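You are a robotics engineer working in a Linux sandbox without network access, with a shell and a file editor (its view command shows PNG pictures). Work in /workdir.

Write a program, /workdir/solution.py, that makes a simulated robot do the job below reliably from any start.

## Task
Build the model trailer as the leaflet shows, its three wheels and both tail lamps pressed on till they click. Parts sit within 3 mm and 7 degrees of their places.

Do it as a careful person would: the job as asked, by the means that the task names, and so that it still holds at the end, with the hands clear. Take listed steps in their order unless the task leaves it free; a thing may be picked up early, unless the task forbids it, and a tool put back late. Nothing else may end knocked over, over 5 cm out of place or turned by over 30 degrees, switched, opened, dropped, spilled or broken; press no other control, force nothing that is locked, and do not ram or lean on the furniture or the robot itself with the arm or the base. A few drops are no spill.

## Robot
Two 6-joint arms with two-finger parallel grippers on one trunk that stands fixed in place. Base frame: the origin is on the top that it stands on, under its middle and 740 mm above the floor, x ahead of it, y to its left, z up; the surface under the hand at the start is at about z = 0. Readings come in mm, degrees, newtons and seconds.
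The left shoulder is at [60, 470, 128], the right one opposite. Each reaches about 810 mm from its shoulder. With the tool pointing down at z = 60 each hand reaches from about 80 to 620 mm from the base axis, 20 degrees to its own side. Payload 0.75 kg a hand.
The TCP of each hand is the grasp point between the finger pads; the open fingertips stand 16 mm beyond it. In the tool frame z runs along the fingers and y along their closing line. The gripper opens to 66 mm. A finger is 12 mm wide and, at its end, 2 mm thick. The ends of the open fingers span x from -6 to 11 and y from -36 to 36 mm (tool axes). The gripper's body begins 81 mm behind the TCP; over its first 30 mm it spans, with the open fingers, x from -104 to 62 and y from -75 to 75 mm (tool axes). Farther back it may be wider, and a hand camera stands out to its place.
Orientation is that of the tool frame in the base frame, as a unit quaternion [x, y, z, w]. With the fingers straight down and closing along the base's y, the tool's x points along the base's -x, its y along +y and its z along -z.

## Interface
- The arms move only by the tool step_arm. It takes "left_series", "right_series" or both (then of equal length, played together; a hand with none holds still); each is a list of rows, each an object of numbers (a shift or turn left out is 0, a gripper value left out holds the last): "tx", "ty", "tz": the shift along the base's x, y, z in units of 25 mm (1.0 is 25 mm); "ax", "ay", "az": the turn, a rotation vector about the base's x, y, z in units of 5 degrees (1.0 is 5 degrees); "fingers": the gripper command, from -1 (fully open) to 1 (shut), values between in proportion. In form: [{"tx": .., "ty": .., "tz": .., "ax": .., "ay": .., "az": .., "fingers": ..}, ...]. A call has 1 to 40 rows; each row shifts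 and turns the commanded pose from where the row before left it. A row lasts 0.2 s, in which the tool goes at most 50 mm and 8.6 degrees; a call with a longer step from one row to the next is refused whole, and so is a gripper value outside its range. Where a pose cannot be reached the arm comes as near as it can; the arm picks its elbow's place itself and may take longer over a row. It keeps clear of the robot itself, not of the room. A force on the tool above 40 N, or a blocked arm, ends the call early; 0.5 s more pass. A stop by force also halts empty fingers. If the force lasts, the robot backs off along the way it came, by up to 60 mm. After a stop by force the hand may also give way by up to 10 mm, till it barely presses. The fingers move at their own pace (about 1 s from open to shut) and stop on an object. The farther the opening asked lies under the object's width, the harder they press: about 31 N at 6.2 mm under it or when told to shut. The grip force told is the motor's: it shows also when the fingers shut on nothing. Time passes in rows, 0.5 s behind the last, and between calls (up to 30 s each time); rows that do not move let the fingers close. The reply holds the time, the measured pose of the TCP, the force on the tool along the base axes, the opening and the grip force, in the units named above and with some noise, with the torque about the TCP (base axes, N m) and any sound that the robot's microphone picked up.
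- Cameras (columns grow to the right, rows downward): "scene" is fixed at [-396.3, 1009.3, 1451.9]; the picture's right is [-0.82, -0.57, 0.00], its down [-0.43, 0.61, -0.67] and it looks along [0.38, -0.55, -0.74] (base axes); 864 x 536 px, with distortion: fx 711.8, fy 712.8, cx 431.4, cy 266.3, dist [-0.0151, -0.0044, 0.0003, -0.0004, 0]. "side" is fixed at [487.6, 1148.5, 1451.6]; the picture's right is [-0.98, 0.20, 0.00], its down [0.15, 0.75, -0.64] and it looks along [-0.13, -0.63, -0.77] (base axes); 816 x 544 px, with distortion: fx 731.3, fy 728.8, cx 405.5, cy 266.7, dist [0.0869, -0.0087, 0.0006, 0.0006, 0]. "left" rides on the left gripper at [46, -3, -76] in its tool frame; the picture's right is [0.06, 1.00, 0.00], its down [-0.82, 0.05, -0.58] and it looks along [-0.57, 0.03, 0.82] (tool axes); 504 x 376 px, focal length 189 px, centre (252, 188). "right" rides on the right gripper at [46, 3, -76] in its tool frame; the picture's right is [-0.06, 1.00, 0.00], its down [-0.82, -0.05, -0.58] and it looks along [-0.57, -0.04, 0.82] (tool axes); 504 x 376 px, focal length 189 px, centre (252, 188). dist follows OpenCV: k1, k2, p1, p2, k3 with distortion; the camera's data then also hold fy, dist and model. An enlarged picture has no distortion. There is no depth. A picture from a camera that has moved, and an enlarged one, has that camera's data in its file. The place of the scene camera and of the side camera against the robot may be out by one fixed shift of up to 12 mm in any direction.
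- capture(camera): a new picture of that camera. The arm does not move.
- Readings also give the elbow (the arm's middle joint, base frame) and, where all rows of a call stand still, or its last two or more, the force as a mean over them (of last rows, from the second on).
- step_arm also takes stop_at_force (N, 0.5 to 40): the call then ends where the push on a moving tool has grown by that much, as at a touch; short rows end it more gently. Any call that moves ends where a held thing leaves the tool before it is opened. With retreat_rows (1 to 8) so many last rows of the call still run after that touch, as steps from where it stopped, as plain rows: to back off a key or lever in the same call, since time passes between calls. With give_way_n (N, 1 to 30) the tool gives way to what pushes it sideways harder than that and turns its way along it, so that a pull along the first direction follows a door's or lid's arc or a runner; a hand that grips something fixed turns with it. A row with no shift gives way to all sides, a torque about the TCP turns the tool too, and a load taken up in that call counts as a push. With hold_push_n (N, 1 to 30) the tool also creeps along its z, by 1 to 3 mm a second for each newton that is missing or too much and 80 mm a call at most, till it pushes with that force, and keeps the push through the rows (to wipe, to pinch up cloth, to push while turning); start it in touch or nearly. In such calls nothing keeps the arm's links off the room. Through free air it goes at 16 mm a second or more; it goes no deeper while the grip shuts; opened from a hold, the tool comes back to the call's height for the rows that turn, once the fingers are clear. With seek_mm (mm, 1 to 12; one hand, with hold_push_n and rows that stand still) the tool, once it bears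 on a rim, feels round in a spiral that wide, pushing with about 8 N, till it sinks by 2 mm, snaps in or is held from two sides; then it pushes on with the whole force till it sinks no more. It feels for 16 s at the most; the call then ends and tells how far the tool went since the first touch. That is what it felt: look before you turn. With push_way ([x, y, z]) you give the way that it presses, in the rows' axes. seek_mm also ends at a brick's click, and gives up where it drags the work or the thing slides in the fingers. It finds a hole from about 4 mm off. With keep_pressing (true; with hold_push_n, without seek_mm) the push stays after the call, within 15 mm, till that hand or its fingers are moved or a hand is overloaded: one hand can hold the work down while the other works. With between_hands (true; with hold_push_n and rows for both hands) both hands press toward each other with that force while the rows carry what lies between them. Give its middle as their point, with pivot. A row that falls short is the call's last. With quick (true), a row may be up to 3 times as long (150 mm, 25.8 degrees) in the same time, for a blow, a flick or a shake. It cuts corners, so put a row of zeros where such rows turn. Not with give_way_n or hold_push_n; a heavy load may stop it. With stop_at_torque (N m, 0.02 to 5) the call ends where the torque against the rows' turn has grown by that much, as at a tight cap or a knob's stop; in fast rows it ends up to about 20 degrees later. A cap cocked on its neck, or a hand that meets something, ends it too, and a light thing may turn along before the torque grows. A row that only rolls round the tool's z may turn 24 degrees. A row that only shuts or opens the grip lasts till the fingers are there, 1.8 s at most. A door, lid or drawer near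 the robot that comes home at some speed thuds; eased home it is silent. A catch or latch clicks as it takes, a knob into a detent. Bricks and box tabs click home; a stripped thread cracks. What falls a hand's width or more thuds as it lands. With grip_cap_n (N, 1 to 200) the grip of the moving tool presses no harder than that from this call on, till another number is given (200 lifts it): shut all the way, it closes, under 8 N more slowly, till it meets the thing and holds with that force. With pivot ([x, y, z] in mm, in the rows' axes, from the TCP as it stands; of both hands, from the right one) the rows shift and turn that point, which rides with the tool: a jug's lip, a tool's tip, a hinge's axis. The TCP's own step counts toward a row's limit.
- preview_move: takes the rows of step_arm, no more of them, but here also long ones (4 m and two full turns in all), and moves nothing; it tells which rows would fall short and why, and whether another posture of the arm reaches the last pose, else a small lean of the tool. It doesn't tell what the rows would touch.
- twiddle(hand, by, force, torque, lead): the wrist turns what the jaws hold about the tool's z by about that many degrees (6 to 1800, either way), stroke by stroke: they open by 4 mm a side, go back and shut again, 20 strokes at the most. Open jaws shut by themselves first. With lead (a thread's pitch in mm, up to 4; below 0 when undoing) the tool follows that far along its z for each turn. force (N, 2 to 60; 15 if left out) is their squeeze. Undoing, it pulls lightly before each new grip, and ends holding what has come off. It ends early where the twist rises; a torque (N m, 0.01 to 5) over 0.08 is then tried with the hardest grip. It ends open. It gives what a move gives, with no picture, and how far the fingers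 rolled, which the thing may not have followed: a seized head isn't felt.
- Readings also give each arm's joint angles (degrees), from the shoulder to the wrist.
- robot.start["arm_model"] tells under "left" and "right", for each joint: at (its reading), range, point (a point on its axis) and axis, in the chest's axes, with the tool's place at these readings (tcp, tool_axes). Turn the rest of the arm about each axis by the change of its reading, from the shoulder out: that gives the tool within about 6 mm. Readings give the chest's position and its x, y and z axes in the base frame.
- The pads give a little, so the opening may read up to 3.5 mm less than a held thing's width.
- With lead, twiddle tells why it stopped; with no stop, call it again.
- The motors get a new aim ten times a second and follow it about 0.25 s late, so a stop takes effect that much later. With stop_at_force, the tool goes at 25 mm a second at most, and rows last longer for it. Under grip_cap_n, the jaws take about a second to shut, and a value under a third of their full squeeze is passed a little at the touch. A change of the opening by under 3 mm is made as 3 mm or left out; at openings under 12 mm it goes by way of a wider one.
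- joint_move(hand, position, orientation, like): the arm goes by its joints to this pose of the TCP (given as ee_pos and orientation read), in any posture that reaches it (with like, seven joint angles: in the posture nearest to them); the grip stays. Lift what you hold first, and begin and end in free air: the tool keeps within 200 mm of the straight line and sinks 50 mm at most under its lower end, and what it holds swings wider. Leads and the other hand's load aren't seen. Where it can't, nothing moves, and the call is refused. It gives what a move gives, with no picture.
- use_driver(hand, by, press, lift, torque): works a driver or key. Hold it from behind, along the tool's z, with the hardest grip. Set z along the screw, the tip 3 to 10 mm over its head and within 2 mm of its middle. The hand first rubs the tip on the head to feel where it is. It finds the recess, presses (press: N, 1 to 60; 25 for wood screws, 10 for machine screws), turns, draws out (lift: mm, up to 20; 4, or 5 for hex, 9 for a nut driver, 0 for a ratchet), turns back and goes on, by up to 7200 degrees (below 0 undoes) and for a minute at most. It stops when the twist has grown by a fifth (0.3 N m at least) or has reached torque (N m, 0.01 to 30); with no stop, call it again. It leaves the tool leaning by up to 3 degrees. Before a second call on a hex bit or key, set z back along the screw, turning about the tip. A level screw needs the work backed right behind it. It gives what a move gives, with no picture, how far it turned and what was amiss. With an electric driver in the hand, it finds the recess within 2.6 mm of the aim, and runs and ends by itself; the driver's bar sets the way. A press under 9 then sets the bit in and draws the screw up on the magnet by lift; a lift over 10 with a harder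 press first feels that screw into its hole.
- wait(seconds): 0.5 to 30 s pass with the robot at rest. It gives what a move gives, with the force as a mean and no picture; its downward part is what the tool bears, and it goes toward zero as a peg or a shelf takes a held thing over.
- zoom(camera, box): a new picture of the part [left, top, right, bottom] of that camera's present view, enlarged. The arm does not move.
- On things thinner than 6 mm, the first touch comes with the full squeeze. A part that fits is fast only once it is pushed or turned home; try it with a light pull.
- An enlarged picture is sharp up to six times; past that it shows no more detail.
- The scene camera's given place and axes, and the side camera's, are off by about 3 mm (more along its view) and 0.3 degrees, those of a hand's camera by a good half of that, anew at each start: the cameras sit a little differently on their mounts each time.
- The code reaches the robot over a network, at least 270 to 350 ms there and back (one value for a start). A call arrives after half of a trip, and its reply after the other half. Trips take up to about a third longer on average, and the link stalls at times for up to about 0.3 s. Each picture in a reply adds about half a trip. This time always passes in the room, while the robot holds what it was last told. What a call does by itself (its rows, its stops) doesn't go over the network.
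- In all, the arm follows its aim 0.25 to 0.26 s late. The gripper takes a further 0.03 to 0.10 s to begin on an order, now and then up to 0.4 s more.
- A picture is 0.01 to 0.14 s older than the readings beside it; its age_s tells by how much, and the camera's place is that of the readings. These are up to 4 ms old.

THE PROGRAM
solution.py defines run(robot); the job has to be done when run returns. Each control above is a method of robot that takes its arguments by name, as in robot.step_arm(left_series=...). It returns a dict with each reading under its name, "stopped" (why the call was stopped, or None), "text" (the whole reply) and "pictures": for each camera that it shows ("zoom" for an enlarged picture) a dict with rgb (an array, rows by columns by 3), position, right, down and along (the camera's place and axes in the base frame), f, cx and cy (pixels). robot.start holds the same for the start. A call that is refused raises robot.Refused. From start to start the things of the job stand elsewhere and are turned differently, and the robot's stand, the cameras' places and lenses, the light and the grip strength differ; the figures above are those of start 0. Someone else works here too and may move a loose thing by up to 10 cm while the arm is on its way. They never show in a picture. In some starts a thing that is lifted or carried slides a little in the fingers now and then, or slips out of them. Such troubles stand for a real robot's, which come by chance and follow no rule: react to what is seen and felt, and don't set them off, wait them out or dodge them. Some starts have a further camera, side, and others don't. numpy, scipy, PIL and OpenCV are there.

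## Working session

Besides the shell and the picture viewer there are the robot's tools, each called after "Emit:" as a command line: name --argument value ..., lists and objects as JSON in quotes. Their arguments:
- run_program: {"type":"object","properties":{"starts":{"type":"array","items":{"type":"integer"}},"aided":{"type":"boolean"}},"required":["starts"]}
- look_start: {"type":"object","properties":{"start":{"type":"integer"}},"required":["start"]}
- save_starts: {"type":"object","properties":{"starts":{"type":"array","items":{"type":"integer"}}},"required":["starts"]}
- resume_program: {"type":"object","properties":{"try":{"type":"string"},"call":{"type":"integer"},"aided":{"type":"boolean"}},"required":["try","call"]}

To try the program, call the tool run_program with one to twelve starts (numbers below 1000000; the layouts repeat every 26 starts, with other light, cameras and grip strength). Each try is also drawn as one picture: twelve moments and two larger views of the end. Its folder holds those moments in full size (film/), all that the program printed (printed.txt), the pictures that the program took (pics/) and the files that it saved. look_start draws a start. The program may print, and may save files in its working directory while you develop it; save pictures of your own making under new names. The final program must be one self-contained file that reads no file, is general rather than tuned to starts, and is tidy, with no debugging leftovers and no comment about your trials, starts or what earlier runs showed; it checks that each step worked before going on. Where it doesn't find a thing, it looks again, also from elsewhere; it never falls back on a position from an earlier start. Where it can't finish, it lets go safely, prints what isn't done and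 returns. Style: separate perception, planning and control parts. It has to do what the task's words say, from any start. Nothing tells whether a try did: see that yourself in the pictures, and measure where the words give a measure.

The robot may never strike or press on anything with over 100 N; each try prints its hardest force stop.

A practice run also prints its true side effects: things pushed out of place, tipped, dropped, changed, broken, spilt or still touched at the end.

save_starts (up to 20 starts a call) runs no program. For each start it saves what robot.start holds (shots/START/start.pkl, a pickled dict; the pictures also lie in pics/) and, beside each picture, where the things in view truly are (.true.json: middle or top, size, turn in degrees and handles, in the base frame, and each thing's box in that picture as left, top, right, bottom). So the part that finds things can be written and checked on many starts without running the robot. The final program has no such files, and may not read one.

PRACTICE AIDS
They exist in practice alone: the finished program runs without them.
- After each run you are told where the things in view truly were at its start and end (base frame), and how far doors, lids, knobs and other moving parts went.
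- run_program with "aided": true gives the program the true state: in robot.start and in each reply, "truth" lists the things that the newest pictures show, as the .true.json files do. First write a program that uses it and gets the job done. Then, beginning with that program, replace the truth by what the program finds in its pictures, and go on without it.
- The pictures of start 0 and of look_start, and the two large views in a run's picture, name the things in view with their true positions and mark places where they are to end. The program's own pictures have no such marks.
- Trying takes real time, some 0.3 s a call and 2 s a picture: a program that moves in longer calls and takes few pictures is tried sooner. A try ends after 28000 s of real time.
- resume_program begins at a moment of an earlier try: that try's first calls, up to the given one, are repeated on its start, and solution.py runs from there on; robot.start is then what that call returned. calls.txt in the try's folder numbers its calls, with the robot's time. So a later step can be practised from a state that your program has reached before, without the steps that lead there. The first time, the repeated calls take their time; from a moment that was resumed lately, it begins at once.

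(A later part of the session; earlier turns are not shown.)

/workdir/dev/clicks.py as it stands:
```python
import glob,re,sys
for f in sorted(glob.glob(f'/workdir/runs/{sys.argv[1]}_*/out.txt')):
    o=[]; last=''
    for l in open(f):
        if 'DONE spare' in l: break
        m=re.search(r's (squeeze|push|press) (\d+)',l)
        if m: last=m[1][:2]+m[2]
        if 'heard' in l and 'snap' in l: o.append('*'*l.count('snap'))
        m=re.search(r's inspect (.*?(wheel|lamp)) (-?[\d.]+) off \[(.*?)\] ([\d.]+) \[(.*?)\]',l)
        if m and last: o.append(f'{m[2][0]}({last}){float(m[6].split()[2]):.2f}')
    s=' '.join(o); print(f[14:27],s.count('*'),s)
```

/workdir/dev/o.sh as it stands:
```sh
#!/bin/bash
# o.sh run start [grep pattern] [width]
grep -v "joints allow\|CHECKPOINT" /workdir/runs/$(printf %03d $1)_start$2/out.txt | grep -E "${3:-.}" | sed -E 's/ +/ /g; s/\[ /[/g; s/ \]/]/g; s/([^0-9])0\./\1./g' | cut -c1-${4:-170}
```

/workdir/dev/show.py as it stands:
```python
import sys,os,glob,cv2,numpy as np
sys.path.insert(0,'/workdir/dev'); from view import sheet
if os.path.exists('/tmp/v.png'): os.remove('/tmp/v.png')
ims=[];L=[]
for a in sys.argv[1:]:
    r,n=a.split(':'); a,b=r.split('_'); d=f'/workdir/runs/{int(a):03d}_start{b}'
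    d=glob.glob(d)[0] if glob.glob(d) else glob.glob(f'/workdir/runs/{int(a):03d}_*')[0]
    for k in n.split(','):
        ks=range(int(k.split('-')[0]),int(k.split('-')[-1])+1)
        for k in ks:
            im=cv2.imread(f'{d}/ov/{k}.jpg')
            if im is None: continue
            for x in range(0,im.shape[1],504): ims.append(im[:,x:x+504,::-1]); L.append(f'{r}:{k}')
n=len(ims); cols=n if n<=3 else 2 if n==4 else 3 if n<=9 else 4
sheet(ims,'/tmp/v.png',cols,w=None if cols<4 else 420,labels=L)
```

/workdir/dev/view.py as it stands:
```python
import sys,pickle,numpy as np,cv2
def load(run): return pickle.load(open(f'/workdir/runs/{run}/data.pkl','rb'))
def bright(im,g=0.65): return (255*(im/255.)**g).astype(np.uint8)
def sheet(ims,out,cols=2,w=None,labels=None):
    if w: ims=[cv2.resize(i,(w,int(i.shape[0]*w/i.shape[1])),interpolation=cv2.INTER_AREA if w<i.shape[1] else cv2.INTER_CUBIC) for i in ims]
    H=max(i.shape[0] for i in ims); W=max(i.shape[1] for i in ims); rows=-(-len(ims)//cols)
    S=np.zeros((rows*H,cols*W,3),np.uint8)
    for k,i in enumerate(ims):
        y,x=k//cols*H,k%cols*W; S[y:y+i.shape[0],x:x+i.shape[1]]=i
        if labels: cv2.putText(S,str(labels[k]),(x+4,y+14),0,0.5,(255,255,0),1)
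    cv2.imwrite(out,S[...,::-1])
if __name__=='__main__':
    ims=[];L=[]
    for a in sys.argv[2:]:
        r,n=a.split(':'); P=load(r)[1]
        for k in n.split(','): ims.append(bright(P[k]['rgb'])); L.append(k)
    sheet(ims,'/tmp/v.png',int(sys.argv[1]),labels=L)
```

Emit:
run_program --starts '[142,143,144,145,146,147,148,149,159,164,165,170]'

```text
start 142: the program ran to its end; ended at 2392 s after 1412 calls; force stops 0; side effects: none; picture: runs/029_start142/film.png
truly, at the start (base frame, mm): trailer chassis middle [341.0, -18.0, 46.0], turned 172.0 degrees; trailer mudguard middle [350.0, 322.0, 15.0], turned -90.0 degrees; long side board middle [420.0, 300.0, 22.0], turned -90.0 degrees; short end board middle [420.0, 174.0, 22.0], turned -90.0 degrees; jerry can middle [291.0, -276.0, 26.0], turned -89.0 degrees; trailer mudguard middle [191.0, 167.0, 12.0], turned 163.0 degrees; long side board middle [480.0, 300.0, 22.0], turned -90.0 degrees; short end board middle [480.0, 174.0, 22.0], turned -90.0 degrees; jerry can middle [191.0, -302.0, 20.0], turned -172.0 degrees; model gas bottle middle [292.0, -378.0, 25.0], turned -89.0 degrees; model tool chest middle [356.0, -305.0, 18.0], turned -89.0 degrees; roof rack middle [467.0, -374.0, 21.0], turned -89.0 degrees; roof tent case middle [358.0, -425.0, 16.0], turned -89.0 degrees; trailer wheel middle [285.0, 343.0, 32.0], turned -90.0 degrees; trailer wheel middle [285.0, 258.0, 32.0], turned -90.0 degrees; trailer wheel middle [285.0, 173.0, 32.0], turned -90.0 degrees
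truly, at the end (base frame, mm): trailer chassis middle [295.0, 14.0, 46.0], turned 180.0 degrees; trailer mudguard middle [229.0, -49.0, 53.0], turned 0.0 degrees; long side board middle [238.0, 58.0, 62.0], turned 0.0 degrees; short end board middle [420.0, 174.0, 22.0], turned -90.0 degrees; jerry can middle [337.0, 45.0, 66.0], turned 1.0 degrees; trailer mudguard middle [230.0, 79.0, 53.0], turned 179.0 degrees; long side board middle [480.0, 300.0, 22.0], turned -90.0 degrees; short end board middle [480.0, 174.0, 22.0], turned -90.0 degrees; jerry can middle [337.0, -16.0, 66.0], turned -180.0 degrees; model gas bottle middle [337.0, 14.0, 65.0], turned -44.0 degrees; model tool chest middle [237.0, 14.0, 58.0], turned 0.0 degrees; roof rack middle [467.0, -374.0, 21.0], turned -89.0 degrees; roof tent case middle [358.0, -425.0, 16.0], turned -89.0 degrees; trailer wheel middle [230.0, 74.0, 27.0], turned 180.0 degrees; trailer wheel middle [382.0, 14.0, 51.0], turned -32.0 degrees; trailer wheel middle [229.0, -44.0, 27.0], turned 0.0 degrees
Trying again: no long board was found.
Trying again: no long board was found.
Trying again: no long board was found.
Trying again: no long board was found.
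Trying again: no long board was found.
Trying again: no long board was found.
Trying again: no long board was found.
Giving up: no long board was found.
Not done: right side board, front end board, rear end board, roof rack, tent case.

start 143: the program ran to its end; ended at 1692 s after 1084 calls; force stops 0; side effects: none; picture: runs/029_start143/film.png
truly, at the start (base frame, mm): trailer chassis middle [264.0, -43.0, 46.0], turned 27.0 degrees; trailer mudguard middle [350.0, 322.0, 15.0], turned -90.0 degrees; long side board middle [420.0, 300.0, 22.0], turned -90.0 degrees; short end board middle [420.0, 174.0, 22.0], turned -90.0 degrees; jerry can middle [276.0, -260.0, 26.0], turned 160.0 degrees; trailer mudguard middle [350.0, 198.0, 15.0], turned -90.0 degrees; long side board middle [480.0, 300.0, 22.0], turned -90.0 degrees; short end board middle [480.0, 174.0, 22.0], turned -90.0 degrees; jerry can middle [197.0, -265.0, 20.0], turned -28.0 degrees; model gas bottle middle [272.0, -384.0, 25.0], turned -86.0 degrees; model tool chest middle [331.0, -308.0, 18.0], turned -86.0 degrees; roof rack middle [446.0, -370.0, 21.0], turned -86.0 degrees; roof tent case middle [340.0, -427.0, 16.0], turned -86.0 degrees; trailer wheel middle [285.0, 343.0, 32.0], turned -90.0 degrees; trailer wheel middle [285.0, 258.0, 32.0], turned -90.0 degrees; trailer wheel middle [285.0, 173.0, 32.0], turned -90.0 degrees
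truly, at the end (base frame, mm): trailer chassis middle [302.0, 21.0, 46.0], turned 179.0 degrees; trailer mudguard middle [237.0, -43.0, 53.0], turned -1.0 degrees; long side board middle [245.0, 65.0, 62.0], turned -1.0 degrees; short end board middle [320.0, 21.0, 62.0], turned -91.0 degrees; jerry can middle [344.0, 51.0, 66.0], turned -180.0 degrees; trailer mudguard middle [238.0, 86.0, 53.0], turned -1.0 degrees; long side board middle [245.0, -21.0, 62.0], turned 0.0 degrees; short end board middle [170.0, 22.0, 62.0], turned -90.0 degrees; jerry can middle [344.0, -9.0, 66.0], turned 0.0 degrees; model gas bottle middle [344.0, 21.0, 65.0], turned -40.0 degrees; model tool chest middle [245.0, 22.0, 58.0], turned -1.0 degrees; roof rack middle [245.0, 22.0, 85.0], turned -1.0 degrees; roof tent case middle [245.0, 21.0, 96.0], turned 179.0 degrees; trailer wheel middle [237.0, 81.0, 27.0], turned 179.0 degrees; trailer wheel middle [389.0, 20.0, 51.0], turned -59.0 degrees; trailer wheel middle [236.0, -37.0, 27.0], turned -1.0 degrees
Trying again: the tent case is not where it was seen.
The trailer is built.

start 144: the program ran to its end; ended at 1926 s after 1127 calls; force stops 0; side effects: none; picture: runs/029_start144/film.png
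truly, at the start (base frame, mm): trailer chassis middle [228.0, -30.0, 46.0], turned -3.0 degrees; trailer mudguard middle [250.0, 372.0, 15.0], turned -90.0 degrees; long side board middle [320.0, 350.0, 22.0], turned -90.0 degrees; short end board middle [320.0, 224.0, 22.0], turned -90.0 degrees; jerry can middle [182.0, -226.0, 26.0], turned -91.0 degrees; trailer mudguard middle [100.0, 259.0, 12.0], turned 47.0 degrees; long side board middle [380.0, 350.0, 22.0], turned -90.0 degrees; short end board middle [380.0, 224.0, 22.0], turned -90.0 degrees; jerry can middle [116.0, -209.0, 20.0], turned -58.0 degrees; model gas bottle middle [181.0, -328.0, 25.0], turned -91.0 degrees; model tool chest middle [246.0, -257.0, 18.0], turned -91.0 degrees; roof rack middle [356.0, -328.0, 21.0], turned -91.0 degrees; roof tent case middle [245.0, -377.0, 16.0], turned -91.0 degrees; trailer wheel middle [186.0, 393.0, 32.0], turned -90.0 degrees; trailer wheel middle [186.0, 308.0, 32.0], turned -90.0 degrees; trailer wheel middle [186.0, 223.0, 32.0], turned -90.0 degrees
truly, at the end (base frame, mm): trailer chassis middle [298.0, 18.0, 46.0], turned 178.0 degrees; trailer mudguard middle [235.0, 83.0, 53.0], turned -2.0 degrees; long side board middle [242.0, 62.0, 62.0], turned -2.0 degrees; short end board middle [317.0, 18.0, 62.0], turned -92.0 degrees; jerry can middle [339.0, -13.0, 66.0], turned 179.0 degrees; trailer mudguard middle [232.0, -44.0, 53.0], turned 178.0 degrees; long side board middle [240.0, -24.0, 62.0], turned -2.0 degrees; short end board middle [166.0, 22.0, 62.0], turned -91.0 degrees; jerry can middle [341.0, 47.0, 66.0], turned -1.0 degrees; model gas bottle middle [340.0, 17.0, 65.0], turned -151.0 degrees; model tool chest middle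 [242.0, 19.0, 58.0], turned -2.0 degrees; roof rack middle [241.0, 19.0, 85.0], turned -2.0 degrees; roof tent case middle [241.0, 19.0, 96.0], turned 178.0 degrees; trailer wheel middle [385.0, 16.0, 51.0], turned -121.0 degrees; trailer wheel middle [232.0, -39.0, 27.0], turned -2.0 degrees; trailer wheel middle [235.0, 78.0, 27.0], turned 178.0 degrees
Trying again: the left tail lamp has slid in the fingers.
Trying again: the robot stopped: stopped in row 5 (right hand): the held thing left the tool; the commanded pose is now the measured one.
The trailer is built.

start 145: the program ran to its end; ended at 1853 s after 1113 calls; force stops 0; side effects: none; picture: runs/029_start145/film.png
truly, at the start (base frame, mm): trailer chassis middle [255.0, -53.0, 46.0], turned 9.0 degrees; trailer mudguard middle [250.0, 372.0, 15.0], turned -90.0 degrees; long side board middle [320.0, 350.0, 22.0], turned -90.0 degrees; short end board middle [320.0, 224.0, 22.0], turned -90.0 degrees; jerry can middle [187.0, -228.0, 26.0], turned -93.0 degrees; trailer mudguard middle [112.0, 316.0, 13.0], turned 133.0 degrees; long side board middle [380.0, 350.0, 22.0], turned -90.0 degrees; short end board middle [380.0, 224.0, 22.0], turned -90.0 degrees; jerry can middle [184.0, -278.0, 26.0], turned -93.0 degrees; model gas bottle middle [181.0, -330.0, 25.0], turned -93.0 degrees; model tool chest middle [250.0, -262.0, 18.0], turned -93.0 degrees; roof rack middle [356.0, -338.0, 21.0], turned -93.0 degrees; roof tent case middle [243.0, -382.0, 16.0], turned -93.0 degrees; trailer wheel middle [185.0, 393.0, 32.0], turned -90.0 degrees; trailer wheel middle [185.0, 308.0, 32.0], turned -90.0 degrees; trailer wheel middle [185.0, 223.0, 32.0], turned -90.0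 degrees
truly, at the end (base frame, mm): trailer chassis middle [306.0, 18.0, 46.0], turned 180.0 degrees; trailer mudguard middle [242.0, 82.0, 53.0], turned 0.0 degrees; long side board middle [249.0, 61.0, 62.0], turned 0.0 degrees; short end board middle [324.0, 18.0, 62.0], turned -90.0 degrees; jerry can middle [348.0, 48.0, 66.0], turned 0.0 degrees; trailer mudguard middle [242.0, -46.0, 53.0], turned 0.0 degrees; long side board middle [249.0, -25.0, 62.0], turned 0.0 degrees; short end board middle [175.0, 18.0, 62.0], turned -90.0 degrees; jerry can middle [348.0, -12.0, 66.0], turned -180.0 degrees; model gas bottle middle [348.0, 17.0, 65.0], turned -138.0 degrees; model tool chest middle [250.0, 17.0, 58.0], turned 0.0 degrees; roof rack middle [249.0, 17.0, 85.0], turned 0.0 degrees; roof tent case middle [249.0, 17.0, 96.0], turned 180.0 degrees; trailer wheel middle [393.0, 18.0, 51.0], turned -1.0 degrees; trailer wheel middle [241.0, -41.0, 27.0], turned 0.0 degrees; trailer wheel middle [241.0, 77.0, 27.0], turned 180.0 degrees
The trailer is built.

start 146: the program ran to its end; ended at 1695 s after 1029 calls; force stops 0; side effects: none; picture: runs/029_start146/film.png
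truly, at the start (base frame, mm): trailer chassis middle [303.0, 35.0, 46.0], turned -162.0 degrees; trailer mudguard middle [300.0, 372.0, 15.0], turned -90.0 degrees; long side board middle [370.0, 350.0, 22.0], turned -90.0 degrees; short end board middle [370.0, 224.0, 22.0], turned -90.0 degrees; jerry can middle [219.0, -205.0, 26.0], turned -21.0 degrees; trailer mudguard middle [300.0, 248.0, 15.0], turned -90.0 degrees; long side board middle [430.0, 350.0, 22.0], turned -90.0 degrees; short end board middle [430.0, 224.0, 22.0], turned -90.0 degrees; jerry can middle [149.0, -285.0, 20.0], turned -179.0 degrees; model gas bottle middle [220.0, -332.0, 25.0], turned -90.0 degrees; model tool chest middle [285.0, -260.0, 18.0], turned -90.0 degrees; roof rack middle [395.0, -330.0, 21.0], turned -90.0 degrees; roof tent case middle [285.0, -380.0, 16.0], turned -90.0 degrees; trailer wheel middle [235.0, 393.0, 32.0], turned -90.0 degrees; trailer wheel middle [235.0, 308.0, 32.0], turned -90.0 degrees; trailer wheel middle [235.0, 223.0, 32.0], turned -90.0 degrees
truly, at the end (base frame, mm): trailer chassis middle [298.0, 29.0, 46.0], turned -179.0 degrees; trailer mudguard middle [235.0, -36.0, 53.0], turned 1.0 degrees; long side board middle [240.0, 71.0, 62.0], turned 1.0 degrees; short end board middle [316.0, 29.0, 62.0], turned -89.0 degrees; jerry can middle [339.0, 60.0, 66.0], turned 2.0 degrees; trailer mudguard middle [232.0, 91.0, 53.0], turned 1.0 degrees; long side board middle [242.0, -15.0, 62.0], turned 1.0 degrees; short end board middle [166.0, 26.0, 62.0], turned -89.0 degrees; jerry can middle [340.0, -1.0, 66.0], turned -178.0 degrees; model gas bottle middle [340.0, 30.0, 65.0], turned -73.0 degrees; model tool chest middle [241.0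, 27.0, 58.0], turned 1.0 degrees; roof rack middle [240.0, 27.0, 85.0], turned 1.0 degrees; roof tent case middle [240.0, 27.0, 96.0], turned -179.0 degrees; trailer wheel middle [385.0, 31.0, 51.0], turned -4.0 degrees; trailer wheel middle [234.0, -32.0, 27.0], turned 1.0 degrees; trailer wheel middle [231.0, 86.0, 27.0], turned -179.0 degrees
The trailer is built.

start 147: the program ran to its end; ended at 1589 s after 1034 calls; force stops 0; side effects: none; picture: runs/029_start147/film.png
truly, at the start (base frame, mm): trailer chassis middle [231.0, 31.0, 46.0], turned -27.0 degrees; trailer mudguard middle [350.0, 372.0, 15.0], turned -90.0 degrees; long side board middle [420.0, 350.0, 22.0], turned -90.0 degrees; short end board middle [420.0, 224.0, 22.0], turned -90.0 degrees; jerry can middle [270.0, -230.0, 26.0], turned -90.0 degrees; trailer mudguard middle [225.0, 295.0, 13.0], turned -80.0 degrees; long side board middle [480.0, 350.0, 22.0], turned -90.0 degrees; short end board middle [480.0, 224.0, 22.0], turned -90.0 degrees; jerry can middle [193.0, -261.0, 20.0], turned 8.0 degrees; model gas bottle middle [270.0, -332.0, 25.0], turned -90.0 degrees; model tool chest middle [335.0, -260.0, 18.0], turned -90.0 degrees; roof rack middle [445.0, -330.0, 21.0], turned -90.0 degrees; roof tent case middle [335.0, -380.0, 16.0], turned -90.0 degrees; trailer wheel middle [285.0, 393.0, 32.0], turned -90.0 degrees; trailer wheel middle [285.0, 308.0, 32.0], turned -90.0 degrees; trailer wheel middle [285.0, 223.0, 32.0], turned -90.0 degrees
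truly, at the end (base frame, mm): trailer chassis middle [299.0, 14.0, 46.0], turned -179.0 degrees; trailer mudguard middle [234.0, 77.0, 53.0], turned 1.0 degrees; long side board middle [242.0, 57.0, 62.0], turned 1.0 degrees; short end board middle [317.0, 15.0, 62.0], turned -89.0 degrees; jerry can middle [340.0, 45.0, 66.0], turned 2.0 degrees; trailer mudguard middle [236.0, -51.0, 53.0], turned 1.0 degrees; long side board middle [243.0, -30.0, 62.0], turned 1.0 degrees; short end board middle [168.0, 12.0, 62.0], turned -89.0 degrees; jerry can middle [342.0, -16.0, 66.0], turned 1.0 degrees; model gas bottle middle [341.0, 15.0, 65.0], turned -59.0 degrees; model tool chest middle [243.0, 13.0, 58.0], turned 1.0 degrees; roof rack middle [242.0, 13.0, 85.0], turned 1.0 degrees; roof tent case middle [242.0, 12.0, 96.0], turned -179.0 degrees; trailer wheel middle [233.0, 72.0, 27.0], turned -179.0 degrees; trailer wheel middle [386.0, 16.0, 51.0], turned -44.0 degrees; trailer wheel middle [236.0, -46.0, 27.0], turned 1.0 degrees
The trailer is built.

start 148: the program ran to its end; ended at 1635 s after 1051 calls; force stops 0; side effects: none; picture: runs/029_start148/film.png
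truly, at the start (base frame, mm): trailer chassis middle [251.0, -2.0, 46.0], turned -32.0 degrees; trailer mudguard middle [300.0, 372.0, 15.0], turned -90.0 degrees; long side board middle [370.0, 350.0, 22.0], turned -90.0 degrees; short end board middle [370.0, 224.0, 22.0], turned -90.0 degrees; jerry can middle [246.0, -216.0, 26.0], turned -96.0 degrees; trailer mudguard middle [300.0, 248.0, 15.0], turned -90.0 degrees; long side board middle [430.0, 350.0, 22.0], turned -90.0 degrees; short end board middle [430.0, 224.0, 22.0], turned -90.0 degrees; jerry can middle [241.0, -266.0, 26.0], turned -96.0 degrees; model gas bottle middle [236.0, -318.0, 25.0], turned -96.0 degrees; model tool chest middle [308.0, -253.0, 18.0], turned -96.0 degrees; roof rack middle [410.0, -334.0, 21.0], turned -96.0 degrees; roof tent case middle [295.0, -372.0, 16.0], turned -96.0 degrees; trailer wheel middle [235.0, 393.0, 32.0], turned -90.0 degrees; trailer wheel middle [235.0, 308.0, 32.0], turned -90.0 degrees; trailer wheel middle [235.0, 223.0, 32.0], turned -90.0 degrees
truly, at the end (base frame, mm): trailer chassis middle [301.0, 24.0, 46.0], turned 180.0 degrees; trailer mudguard middle [236.0, -40.0, 53.0], turned 0.0 degrees; long side board middle [244.0, 68.0, 62.0], turned 0.0 degrees; short end board middle [319.0, 24.0, 62.0], turned -90.0 degrees; jerry can middle [343.0, -7.0, 66.0], turned -180.0 degrees; trailer mudguard middle [236.0, 88.0, 53.0], turned 0.0 degrees; long side board middle [243.0, -18.0, 62.0], turned 0.0 degrees; short end board middle [169.0, 25.0, 62.0], turned -90.0 degrees; jerry can middle [343.0, 55.0, 66.0], turned 0.0 degrees; model gas bottle middle [343.0, 24.0, 65.0], turned -66.0 degrees; model tool chest middle [244.0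, 25.0, 58.0], turned 0.0 degrees; roof rack middle [244.0, 24.0, 85.0], turned 0.0 degrees; roof tent case middle [243.0, 24.0, 96.0], turned 180.0 degrees; trailer wheel middle [388.0, 24.0, 51.0], turned 111.0 degrees; trailer wheel middle [235.0, -34.0, 27.0], turned 0.0 degrees; trailer wheel middle [236.0, 84.0, 27.0], turned 180.0 degrees
The trailer is built.

start 149: the program ran to its end; ended at 1683 s after 1031 calls; force stops 0; side effects: none; picture: runs/029_start149/film.png
truly, at the start (base frame, mm): trailer chassis middle [310.0, -1.0, 46.0], turned -124.0 degrees; trailer mudguard middle [300.0, 372.0, 15.0], turned -90.0 degrees; long side board middle [370.0, 350.0, 22.0], turned -90.0 degrees; short end board middle [370.0, 224.0, 22.0], turned -90.0 degrees; jerry can middle [267.0, -210.0, 26.0], turned 141.0 degrees; trailer mudguard middle [300.0, 248.0, 15.0], turned -90.0 degrees; long side board middle [430.0, 350.0, 22.0], turned -90.0 degrees; short end board middle [430.0, 224.0, 22.0], turned -90.0 degrees; jerry can middle [224.0, -287.0, 26.0], turned -86.0 degrees; model gas bottle middle [150.0, -238.0, 19.0], turned -136.0 degrees; model tool chest middle [287.0, -262.0, 18.0], turned -86.0 degrees; roof rack middle [402.0, -324.0, 21.0], turned -86.0 degrees; roof tent case middle [296.0, -382.0, 16.0], turned -86.0 degrees; trailer wheel middle [235.0, 393.0, 32.0], turned -90.0 degrees; trailer wheel middle [235.0, 308.0, 32.0], turned -90.0 degrees; trailer wheel middle [235.0, 223.0, 32.0], turned -90.0 degrees
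truly, at the end (base frame, mm): trailer chassis middle [303.0, 21.0, 46.0], turned -180.0 degrees; trailer mudguard middle [238.0, -43.0, 53.0], turned 0.0 degrees; long side board middle [246.0, 64.0, 62.0], turned 0.0 degrees; short end board middle [321.0, 22.0, 62.0], turned -90.0 degrees; jerry can middle [345.0, 52.0, 66.0], turned -179.0 degrees; trailer mudguard middle [238.0, 85.0, 53.0], turned 0.0 degrees; long side board middle [245.0, -22.0, 62.0], turned 0.0 degrees; short end board middle [171.0, 21.0, 62.0], turned -90.0 degrees; jerry can middle [345.0, -10.0, 66.0], turned -179.0 degrees; model gas bottle middle [345.0, 21.0, 65.0], turned -136.0 degrees; model tool chest middle [246.0, 21.0, 58.0], turned 0.0 degrees; roof rack middle [246.0, 21.0, 85.0], turned 0.0 degrees; roof tent case middle [245.0, 21.0, 96.0], turned -180.0 degrees; trailer wheel middle [390.0, 21.0, 51.0], turned -61.0 degrees; trailer wheel middle [238.0, -38.0, 27.0], turned 0.0 degrees; trailer wheel middle [237.0, 80.0, 27.0], turned -180.0 degrees
The trailer is built.

start 159: the program ran to its end; ended at 1701 s after 1072 calls; force stops 0; side effects: none; picture: runs/029_start159/film.png
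truly, at the start (base frame, mm): trailer chassis middle [347.0, -32.0, 46.0], turned 33.0 degrees; trailer mudguard middle [350.0, 322.0, 15.0], turned -90.0 degrees; long side board middle [420.0, 300.0, 22.0], turned -90.0 degrees; short end board middle [420.0, 174.0, 22.0], turned -90.0 degrees; jerry can middle [266.0, -283.0, 26.0], turned -91.0 degrees; trailer mudguard middle [205.0, 283.0, 13.0], turned -156.0 degrees; long side board middle [480.0, 300.0, 22.0], turned -90.0 degrees; short end board middle [480.0, 174.0, 22.0], turned -90.0 degrees; jerry can middle [199.0, -277.0, 7.0], turned 100.0 degrees; model gas bottle middle [195.0, -307.0, 19.0], turned 84.0 degrees; model tool chest middle [330.0, -314.0, 18.0], turned -91.0 degrees; roof rack middle [439.0, -386.0, 21.0], turned -91.0 degrees; roof tent case middle [329.0, -434.0, 16.0], turned -91.0 degrees; trailer wheel middle [286.0, 343.0, 32.0], turned -90.0 degrees; trailer wheel middle [286.0, 258.0, 32.0], turned -90.0 degrees; trailer wheel middle [286.0, 173.0, 32.0], turned -90.0 degrees
truly, at the end (base frame, mm): trailer chassis middle [304.0, 13.0, 46.0], turned 180.0 degrees; trailer mudguard middle [239.0, 78.0, 53.0], turned 0.0 degrees; long side board middle [247.0, 57.0, 62.0], turned 0.0 degrees; short end board middle [322.0, 14.0, 62.0], turned -90.0 degrees; jerry can middle [346.0, 44.0, 66.0], turned 0.0 degrees; trailer mudguard middle [239.0, -51.0, 53.0], turned 180.0 degrees; long side board middle [247.0, -29.0, 62.0], turned 0.0 degrees; short end board middle [172.0, 13.0, 62.0], turned -90.0 degrees; jerry can middle [345.0, -17.0, 66.0], turned -1.0 degrees; model gas bottle middle [346.0, 13.0, 65.0], turned 85.0 degrees; model tool chest middle [247.0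, 13.0, 58.0], turned 0.0 degrees; roof rack middle [247.0, 14.0, 85.0], turned 0.0 degrees; roof tent case middle [247.0, 14.0, 96.0], turned -180.0 degrees; trailer wheel middle [239.0, 73.0, 27.0], turned 180.0 degrees; trailer wheel middle [391.0, 13.0, 51.0], turned -51.0 degrees; trailer wheel middle [238.0, -45.0, 27.0], turned 0.0 degrees
The trailer is built.

start 164: the program ran to its end; ended at 1758 s after 1083 calls; force stops 0; side effects: none; picture: runs/029_start164/film.png
truly, at the start (base frame, mm): trailer chassis middle [243.0, -38.0, 46.0], turned 168.0 degrees; trailer mudguard middle [250.0, 322.0, 15.0], turned -90.0 degrees; long side board middle [320.0, 300.0, 22.0], turned -90.0 degrees; short end board middle [320.0, 174.0, 22.0], turned -90.0 degrees; jerry can middle [128.0, -268.0, 7.0], turned 31.0 degrees; trailer mudguard middle [112.0, 224.0, 13.0], turned 36.0 degrees; long side board middle [380.0, 300.0, 22.0], turned -90.0 degrees; short end board middle [380.0, 174.0, 22.0], turned -90.0 degrees; jerry can middle [105.0, -326.0, 20.0], turned 177.0 degrees; model gas bottle middle [190.0, -384.0, 25.0], turned -89.0 degrees; model tool chest middle [254.0, -311.0, 18.0], turned -89.0 degrees; roof rack middle [365.0, -379.0, 21.0], turned -89.0 degrees; roof tent case middle [256.0, -431.0, 16.0], turned -89.0 degrees; trailer wheel middle [185.0, 343.0, 32.0], turned -90.0 degrees; trailer wheel middle [185.0, 258.0, 32.0], turned -90.0 degrees; trailer wheel middle [185.0, 173.0, 32.0], turned -90.0 degrees
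truly, at the end (base frame, mm): trailer chassis middle [309.0, 17.0, 46.0], turned 179.0 degrees; trailer mudguard middle [244.0, 82.0, 53.0], turned -1.0 degrees; long side board middle [252.0, 61.0, 62.0], turned -1.0 degrees; short end board middle [327.0, 17.0, 62.0], turned -91.0 degrees; jerry can middle [350.0, -14.0, 66.0], turned -2.0 degrees; trailer mudguard middle [243.0, -46.0, 53.0], turned 180.0 degrees; long side board middle [251.0, -25.0, 62.0], turned -1.0 degrees; short end board middle [176.0, 18.0, 62.0], turned -90.0 degrees; jerry can middle [351.0, 47.0, 66.0], turned 0.0 degrees; model gas bottle middle [351.0, 17.0, 65.0], turned 165.0 degrees; model tool chest middle [252.0, 17.0, 58.0], turned -1.0 degrees; roof rack middle [251.0, 17.0, 85.0], turned -1.0 degrees; roof tent case middle [251.0, 17.0, 96.0], turned 179.0 degrees; trailer wheel middle [396.0, 16.0, 51.0], turned 127.0 degrees; trailer wheel middle [243.0, -41.0, 27.0], turned -1.0 degrees; trailer wheel middle [244.0, 77.0, 27.0], turned 179.0 degrees
Trying again: the robot stopped: out of reach.
The trailer is built.

start 165: the program ran to its end; ended at 1600 s after 1043 calls; force stops 0; side effects: none; picture: runs/029_start165/film.png
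truly, at the start (base frame, mm): trailer chassis middle [316.0, -42.0, 46.0], turned 89.0 degrees; trailer mudguard middle [350.0, 322.0, 15.0], turned -90.0 degrees; long side board middle [420.0, 300.0, 22.0], turned -90.0 degrees; short end board middle [420.0, 174.0, 22.0], turned -90.0 degrees; jerry can middle [191.0, -305.0, 20.0], turned -87.0 degrees; trailer mudguard middle [350.0, 198.0, 15.0], turned -90.0 degrees; long side board middle [480.0, 300.0, 22.0], turned -90.0 degrees; short end board middle [480.0, 174.0, 22.0], turned -90.0 degrees; jerry can middle [221.0, -264.0, 20.0], turned 30.0 degrees; model gas bottle middle [191.0, -379.0, 19.0], turned -59.0 degrees; model tool chest middle [361.0, -325.0, 18.0], turned -90.0 degrees; roof rack middle [472.0, -394.0, 21.0], turned -90.0 degrees; roof tent case middle [362.0, -445.0, 16.0], turned -90.0 degrees; trailer wheel middle [285.0, 343.0, 32.0], turned -90.0 degrees; trailer wheel middle [285.0, 258.0, 32.0], turned -90.0 degrees; trailer wheel middle [285.0, 173.0, 32.0], turned -90.0 degrees
truly, at the end (base frame, mm): trailer chassis middle [306.0, 22.0, 46.0], turned -179.0 degrees; trailer mudguard middle [242.0, -42.0, 53.0], turned 1.0 degrees; long side board middle [248.0, 65.0, 62.0], turned 1.0 degrees; short end board middle [324.0, 22.0, 62.0], turned -89.0 degrees; jerry can middle [348.0, -8.0, 66.0], turned -179.0 degrees; trailer mudguard middle [241.0, 85.0, 53.0], turned 1.0 degrees; long side board middle [249.0, -21.0, 62.0], turned 1.0 degrees; short end board middle [174.0, 20.0, 62.0], turned -89.0 degrees; jerry can middle [347.0, 53.0, 66.0], turned 1.0 degrees; model gas bottle middle [348.0, 23.0, 65.0], turned 137.0 degrees; model tool chest middle [249.0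, 22.0, 58.0], turned 1.0 degrees; roof rack middle [249.0, 21.0, 85.0], turned 1.0 degrees; roof tent case middle [249.0, 22.0, 96.0], turned -179.0 degrees; trailer wheel middle [240.0, 80.0, 27.0], turned -179.0 degrees; trailer wheel middle [393.0, 24.0, 51.0], turned -49.0 degrees; trailer wheel middle [242.0, -38.0, 27.0], turned 1.0 degrees
Trying again: the tail lamp lies otherwise than it seemed.
Trying again: no grasp takes the right tail lamp to its place.
The trailer is built.

start 170: the program ran to its end; ended at 2047 s after 1213 calls; force stops 0; side effects: none; picture: runs/029_start170/film.png
truly, at the start (base frame, mm): trailer chassis middle [228.0, -30.0, 46.0], turned -3.0 degrees; trailer mudguard middle [250.0, 372.0, 15.0], turned -90.0 degrees; long side board middle [320.0, 350.0, 22.0], turned -90.0 degrees; short end board middle [320.0, 224.0, 22.0], turned -90.0 degrees; jerry can middle [182.0, -226.0, 26.0], turned -91.0 degrees; trailer mudguard middle [100.0, 259.0, 12.0], turned 47.0 degrees; long side board middle [380.0, 350.0, 22.0], turned -90.0 degrees; short end board middle [380.0, 224.0, 22.0], turned -90.0 degrees; jerry can middle [116.0, -209.0, 20.0], turned -58.0 degrees; model gas bottle middle [181.0, -328.0, 25.0], turned -91.0 degrees; model tool chest middle [247.0, -257.0, 18.0], turned -91.0 degrees; roof rack middle [356.0, -328.0, 21.0], turned -91.0 degrees; roof tent case middle [245.0, -377.0, 16.0], turned -91.0 degrees; trailer wheel middle [185.0, 393.0, 32.0], turned -90.0 degrees; trailer wheel middle [185.0, 308.0, 32.0], turned -90.0 degrees; trailer wheel middle [185.0, 223.0, 32.0], turned -90.0 degrees
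truly, at the end (base frame, mm): trailer chassis middle [300.0, 18.0, 46.0], turned 180.0 degrees; trailer mudguard middle [235.0, 82.0, 53.0], turned 0.0 degrees; long side board middle [242.0, 61.0, 62.0], turned 0.0 degrees; short end board middle [318.0, 18.0, 62.0], turned -90.0 degrees; jerry can middle [342.0, -12.0, 66.0], turned -180.0 degrees; trailer mudguard middle [235.0, -46.0, 53.0], turned 180.0 degrees; long side board middle [243.0, -25.0, 62.0], turned 0.0 degrees; short end board middle [168.0, 18.0, 62.0], turned -90.0 degrees; jerry can middle [342.0, 48.0, 66.0], turned 1.0 degrees; model gas bottle middle [342.0, 18.0, 65.0], turned -149.0 degrees; model tool chest middle [242.0, 17.0, 58.0], turned 0.0 degrees; roof rack middle [243.0, 17.0, 85.0], turned 0.0 degrees; roof tent case middle [242.0, 17.0, 96.0], turned 180.0 degrees; trailer wheel middle [387.0, 18.0, 51.0], turned 145.0 degrees; trailer wheel middle [235.0, -41.0, 27.0], turned 0.0 degrees; trailer wheel middle [235.0, 77.0, 27.0], turned 180.0 degrees
Trying again: the chassis was not seen.
Trying again: the robot stopped: out of reach.
Trying again: the robot stopped: out of reach.
Trying again: the spare wheel has slid in the fingers.
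The trailer is built.
```

```bash
cd /workdir; python dev/clicks.py 029; dev/o.sh 29 142 "long board|missing|stand" 130 | head -30
```

```text
029_start142/ 5 ** w(sq25)0.30 w(sq25)0.40 * l(pu18)0.10 * l(pu18)0.08 * w(pu26)0.53
029_start143/ 5 * * w(sq25)0.34 w(sq25)0.39 * l(pu18)0.06 * l(pu18)0.07 * w(pu26)0.48
029_start144/ 5 ** w(sq25)0.33 w(sq25)0.39 * l(pu18)0.07 * l(pu26)0.08 * w(pu26)0.41
029_start145/ 5 * * w(sq29)0.33 w(sq29)0.38 * l(pu18)0.03 * l(pu26)0.08 * w(pu26)0.56
029_start146/ 5 ** w(sq25)0.29 w(sq25)0.43 * l(pu26)0.10 * l(pu18)0.06 * w(pu26)0.49
029_start147/ 5 * * w(sq25)0.30 w(sq25)0.42 * l(pu18)0.04 * l(pu26)0.09 * w(pu26)0.49
029_start148/ 5 ** w(sq29)0.34 w(sq29)0.39 l(pu33)1.23 * l(pu26)0.09 * l(pr20)-0.18 * w(pu26)0.31
029_start149/ 5 ** w(sq25)0.33 w(sq25)0.42 * l(pu26)0.08 * l(pu18)0.02 * w(pu26)0.47
029_start159/ 5 ** w(sq25)0.31 w(sq25)0.39 * l(pu18)0.10 * l(pu18)0.05 * w(pu26)0.45
029_start164/ 5 * * w(sq25)0.32 w(sq25)0.38 * l(pu26)0.10 * l(pu26)0.08 * w(pu26)0.12
029_start165/ 5 ** w(sq25)0.29 w(sq25)0.43 * l(pu26)0.15 * l(pu18)0.12 * w(pu26)0.45
029_start170/ 5 ** w(sq25)0.35 w(sq25)0.41 * l(pu18)0.09 * l(pu18)0.06 * w(pu26)0.38
#48 103s stand 566.00 [.02 .02 .01 .01 .01 .01 .01 .01 .01 .01 .01 .01 .01 .02 .03 .03 .13 .68 .5 .16] [ov17]
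#70 120s nofind long board .41 [421.74 248.39 22.08] [-. . 1.] [ov36]
#71 120s nofind long board .48 [419.37 206.8 25.44] [.15 .01 .99] [ov37]
#81 142s found long board .76 [420.75 305.35 15.35] [. -. 1.] [ov45]
#82 142s nofind long board .53 [489.85 277.63 16.37] [. 1. -.] [ov46]
#83 142s nofind long board .37 [489.98 190.18 16.41] [. 1. .] [ov47]
#93 164s nofind long board .70 [490.18 324.9 16.3] [-. 1. .] [ov53]
#94 164s nofind long board .42 [504.58 180.76 1.91] [. 1. -.] [ov54]
#101 179s nofind long board .72 [491.74 196.66 16.13] [-. 1. .] [ov58]
#105 188s nofind long board .81 [491.07 203.32 16.05] [-. 1. .] [ov60]
#115 209s nofind long board .36 [503.13 345.75 1.85] [-. 1. -.] [ov65]
#116 209s nofind long board .42 [483.23 197.12 22.1] [-. . 1.] [ov66]
#120 218s nofind long board .71 [484.77 204.76 22.02] [-. -. 1.] [ov68]
#128 236s nofind long board .62 [504.43 324.45 1.75] [. 1. .] [ov72]
#133 244s nofind long board .88 [484.38 326.63 22.03] [-. -. 1.] [ov75]
#134 244s nofind long board .43 [492.5 196.4 16.31] [-. 1. .] [ov76]
#134 244s missing {'long board': 1}
#774 1228s nofind long board .44 [492.87 198.27 16.3] [. 1. -.] [ov200]
#783 1244s nofind long board .73 [490.03 326.57 16.26] [-. 1. .] [ov205]
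#784 1244s nofind long board .62 [484.55 170.09 22.09] [. . 1.] [ov206]
#791 1258s nofind long board .73 [490.4 196.21 16.11] [. 1. .] [ov210]
#795 1267s nofind long board .85 [485.2 206.25 22.09] [-. . 1.] [ov212]
#805 1287s nofind long board .31 [494.45 345.05 16.03] [. 1. .] [ov217]
#806 1287s nofind long board .40 [483.09 196.06 22.1] [-. . 1.] [ov218]
#810 1296s nofind long board .70 [483.59 207.14 22.02] [-. -. 1.] [ov220]
#818 1314s nofind long board .59 [504.43 323.72 1.69] [-. 1. -.] [ov224]
#823 1323s nofind long board .85 [483.59 326.42 22.01] [-. -. 1.] [ov227]
#824 1323s nofind long board .86 [485.31 210.41 22.05] [. . 1.] [ov228]
#824 1323s === plan long board left side board left 38.19 4 [. . -1.] [-65. 22. 89. -4. 70. -64.]
#826 1332s refit long board .77 [3.72 -1.47 10.58 .45 -.79 .29] bottom 9.35 [ov230]
```

```bash
cd /workdir; python dev/show.py 29_142:45,46,53,65,72,75,205,227,230
```

```text
(no output)
```

View /tmp/v.png

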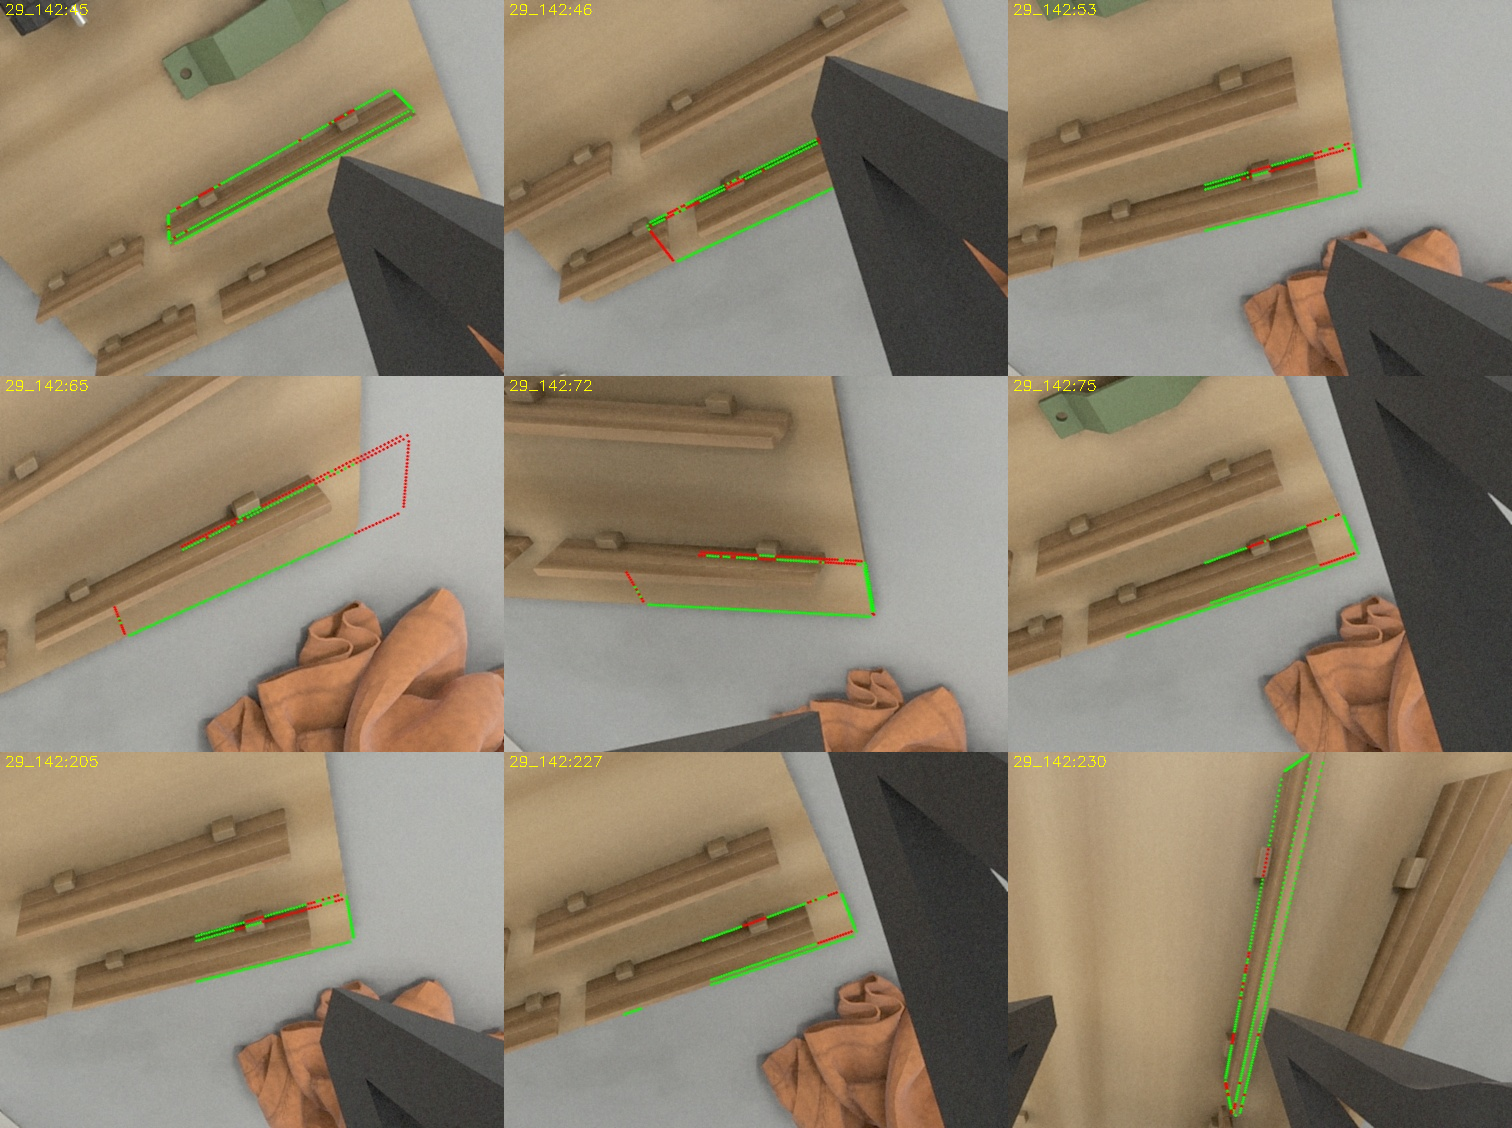

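```bash
cd /workdir; dev/o.sh 29 142 "short board" 130 | head -12; python dev/show.py 29_142:$(dev/o.sh 29 142 "found short board" 200 | sed -E 's/.*\[ov([0-9]+)\]/\1/' | tr '\n' ',' | sed 's/,$//'); cat dev/dv.py
```

```text
#72 120s nofind short board .58 [421.38 262.72 22.05] [-. . 1.] [ov38]
#73 120s found short board .82 [422.27 182.22 21.86] [. . 1.] [ov39]
#74 120s nofind short board .54 [480.75 262.39 22.02] [-. -. 1.] [ov40]
#84 142s found short board .80 [474.59 276.53 29.84] [. -. 1.] [ov48]
import os
os.environ['OMP_NUM_THREADS']=os.environ['OPENBLAS_NUM_THREADS']='1'
import sys,glob,pickle,time,pickle as _pickle; sys.path.insert(0,'/workdir/dev')
for _f in sorted(glob.glob('/workdir/src/*.py')): exec(compile(open(_f).read(),_f,'exec'))
from view import load,bright,sheet
np.set_printoptions(precision=2,suppress=True,linewidth=200)
def draw(view,items,scale=1,screens=(),im=None):
    if im is None:
        im=bright(view.rgb).copy()
        if scale!=1: im=cv2.resize(im,None,fx=scale,fy=scale,interpolation=cv2.INTER_CUBIC)
    for shape,T in items:
        o=Outline(shape,T,view,[s for s in screens if s[0] is not shape])
        if len(o.places)==0: continue
        o.measure(T,4); e,t=o.match(T,1.0)
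        for p,w in zip((o.origin+0.5)*scale-0.5,t):
            cv2.circle(im,(int(p[0]*16),int(p[1]*16)),16,(0,255,0) if w>0.5 else (255,0,0),-1,cv2.LINE_AA,4)
    return im
def readpose(r,h): return pose(Rotation.from_quat(r[h+'_orientation']).as_matrix(),r[h+'_ee_pos'])
def truth_chassis(truth):
    t=[t for t in truth if 'chassis' in t['name']][0]
    return shift(*t['centre'][:2])@rot_z(t['yaw'])@shift(57)
def bundle(build,g,free,obs,rounds=(2.,1.2,0.8,0.5,0.35,0.3,0.3),prior=certainty(20,5),psig=1.):
    """obs: list of [T,views,screens]; refines parameters g[free] and the poses"""
    g=dict(g)
    for mm in rounds:
        S=build(g); D=[]
        for k in free:
            for e in(1e-3,-1e-3):
                S2=build({**g,k:g[k]+e})
                if S2.edges.shape==S.edges.shape: break
            D.append(((S2.edges[:,:3]-S.edges[:,:3])/e,(S2.edges[:,12]-S.edges[:,12])/e))
        DP=np.array([d[0] for d in D]); DR=np.array([d[1] for d in D])
        H=np.eye(len(free))/psig**2; b=np.zeros(len(free))
        for ob in obs:
            pr=ob[3] if len(ob)>3 else prior
            f=fit_shape(S,ob[0],ob[1],pr,0.6,ob[2],anchor=ob[4] if len(ob)>4 else None); T=ob[0]=f.T
            A=np.zeros((6+len(free),)*2); a=np.zeros(6+len(free)); A[:6,:6]=pr
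            if len(ob)>4: a[:6]=pr@difference(T,ob[4])
            for o in f.outlines:
                sc=o.view.f/np.median((apply(T,o.places)-o.view.T[:3,3])@o.view.T[:3,2]); sp=max(0.7,mm*0.6*sc)
                o.measure(T,2.2*sp+1); e,t=o.match(T,sp); J=o.slopes(T); pl=J[:,:3]@T[:3,:3]
                Jp=((DP[:,o.rows]+DR[:,o.rows,None]*o.out)*pl).sum(2).T
                J=np.hstack([J,Jp]); W=J.T*(t*o.weights/(2*sp)**2); A+=W@J; a+=W@e
            K=np.linalg.solve(A[:6,:6],np.c_[A[:6,6:],a[:6]])
            H+=A[6:,6:]-A[6:,:6]@K[:,:-1]; b+=a[6:]-A[6:,:6]@K[:,-1]
        d=np.linalg.solve(H,b)
        for k,x in zip(free,d): g[k]+=x
    sd=np.sqrt(np.diag(np.linalg.inv(H)))
    print(', '.join(f'{k}={g[k]:.2f}'+('?' if s>0.15 else '') for k,s in zip(free,sd)))
    return g
def log(run):
    L=[]
    with open(f'/workdir/runs/{run}/log.pkl','rb') as f:
        while True:
            try: L.append(pickle.load(f))
            except EOFError: return L
def raw(run,n):
    p=pickle.load(open(f'/workdir/runs/{run}/raw/{n}.pkl','rb')); p['rgb']=cv2.imdecode(p['rgb'],1); return p
def ov(run,k):
    d=pickle.load(open(f'/workdir/runs/{run}/ov/{k}.pkl','rb')); V=[]
    for n,T,scr in d['views']:
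        p=raw(run,n); v=View(p).moved(T,[(s,U,g) for s,(U,g) in zip([FINGERS[1],FINGERS[-1],BARE_HAND]*2,scr)]); v.truth=p['truth']; V.append(v)
    return V,d['poses'],d
exec(open("/workdir/dev/hooks.py").read().split("def record")[1].split("\n",2)[2]); _S={}
def trace(*a,**k): pass
def record(*a): pass
SH={'left':np.array([60,470,128.]),'right':np.array([60,-470,128.])}
def moves(run):
    L=[]
    with open(f'/workdir/runs/{run}/moves.pkl','rb') as f:
        while True:
            try: L.append(pickle.load(f))
            except EOFError: return L
import re
def lines(run,pat):
    L=open(f'/workdir/runs/{run}/out.txt').read().replace('\n     ',' ')
    return [(int(m.group(1)),l) for l in L.split('\n') if re.search(pat,l) for m in [re.search(r'\[ov(\d+)\]',l)] if m]
_ov=ov; _C={}
def ov(run,k):
    V,P,d=_ov(run,k)
    for i,v in enumerate(V):
        for n,b,U,g in d.get('more',[[]]*9)[i]: s=Shape(); s.normals,s.bounds=n,b; v.screens.append((s,U,g))
        if 'casts' in d: v.cast=d['casts'][i]
        else: v.cast={'010_start6':-.01+0.02j,'010_start7':.05+.045j,'010_start16':.02+.04j}.get(run,.05+.05j)
    return V,P,d
```

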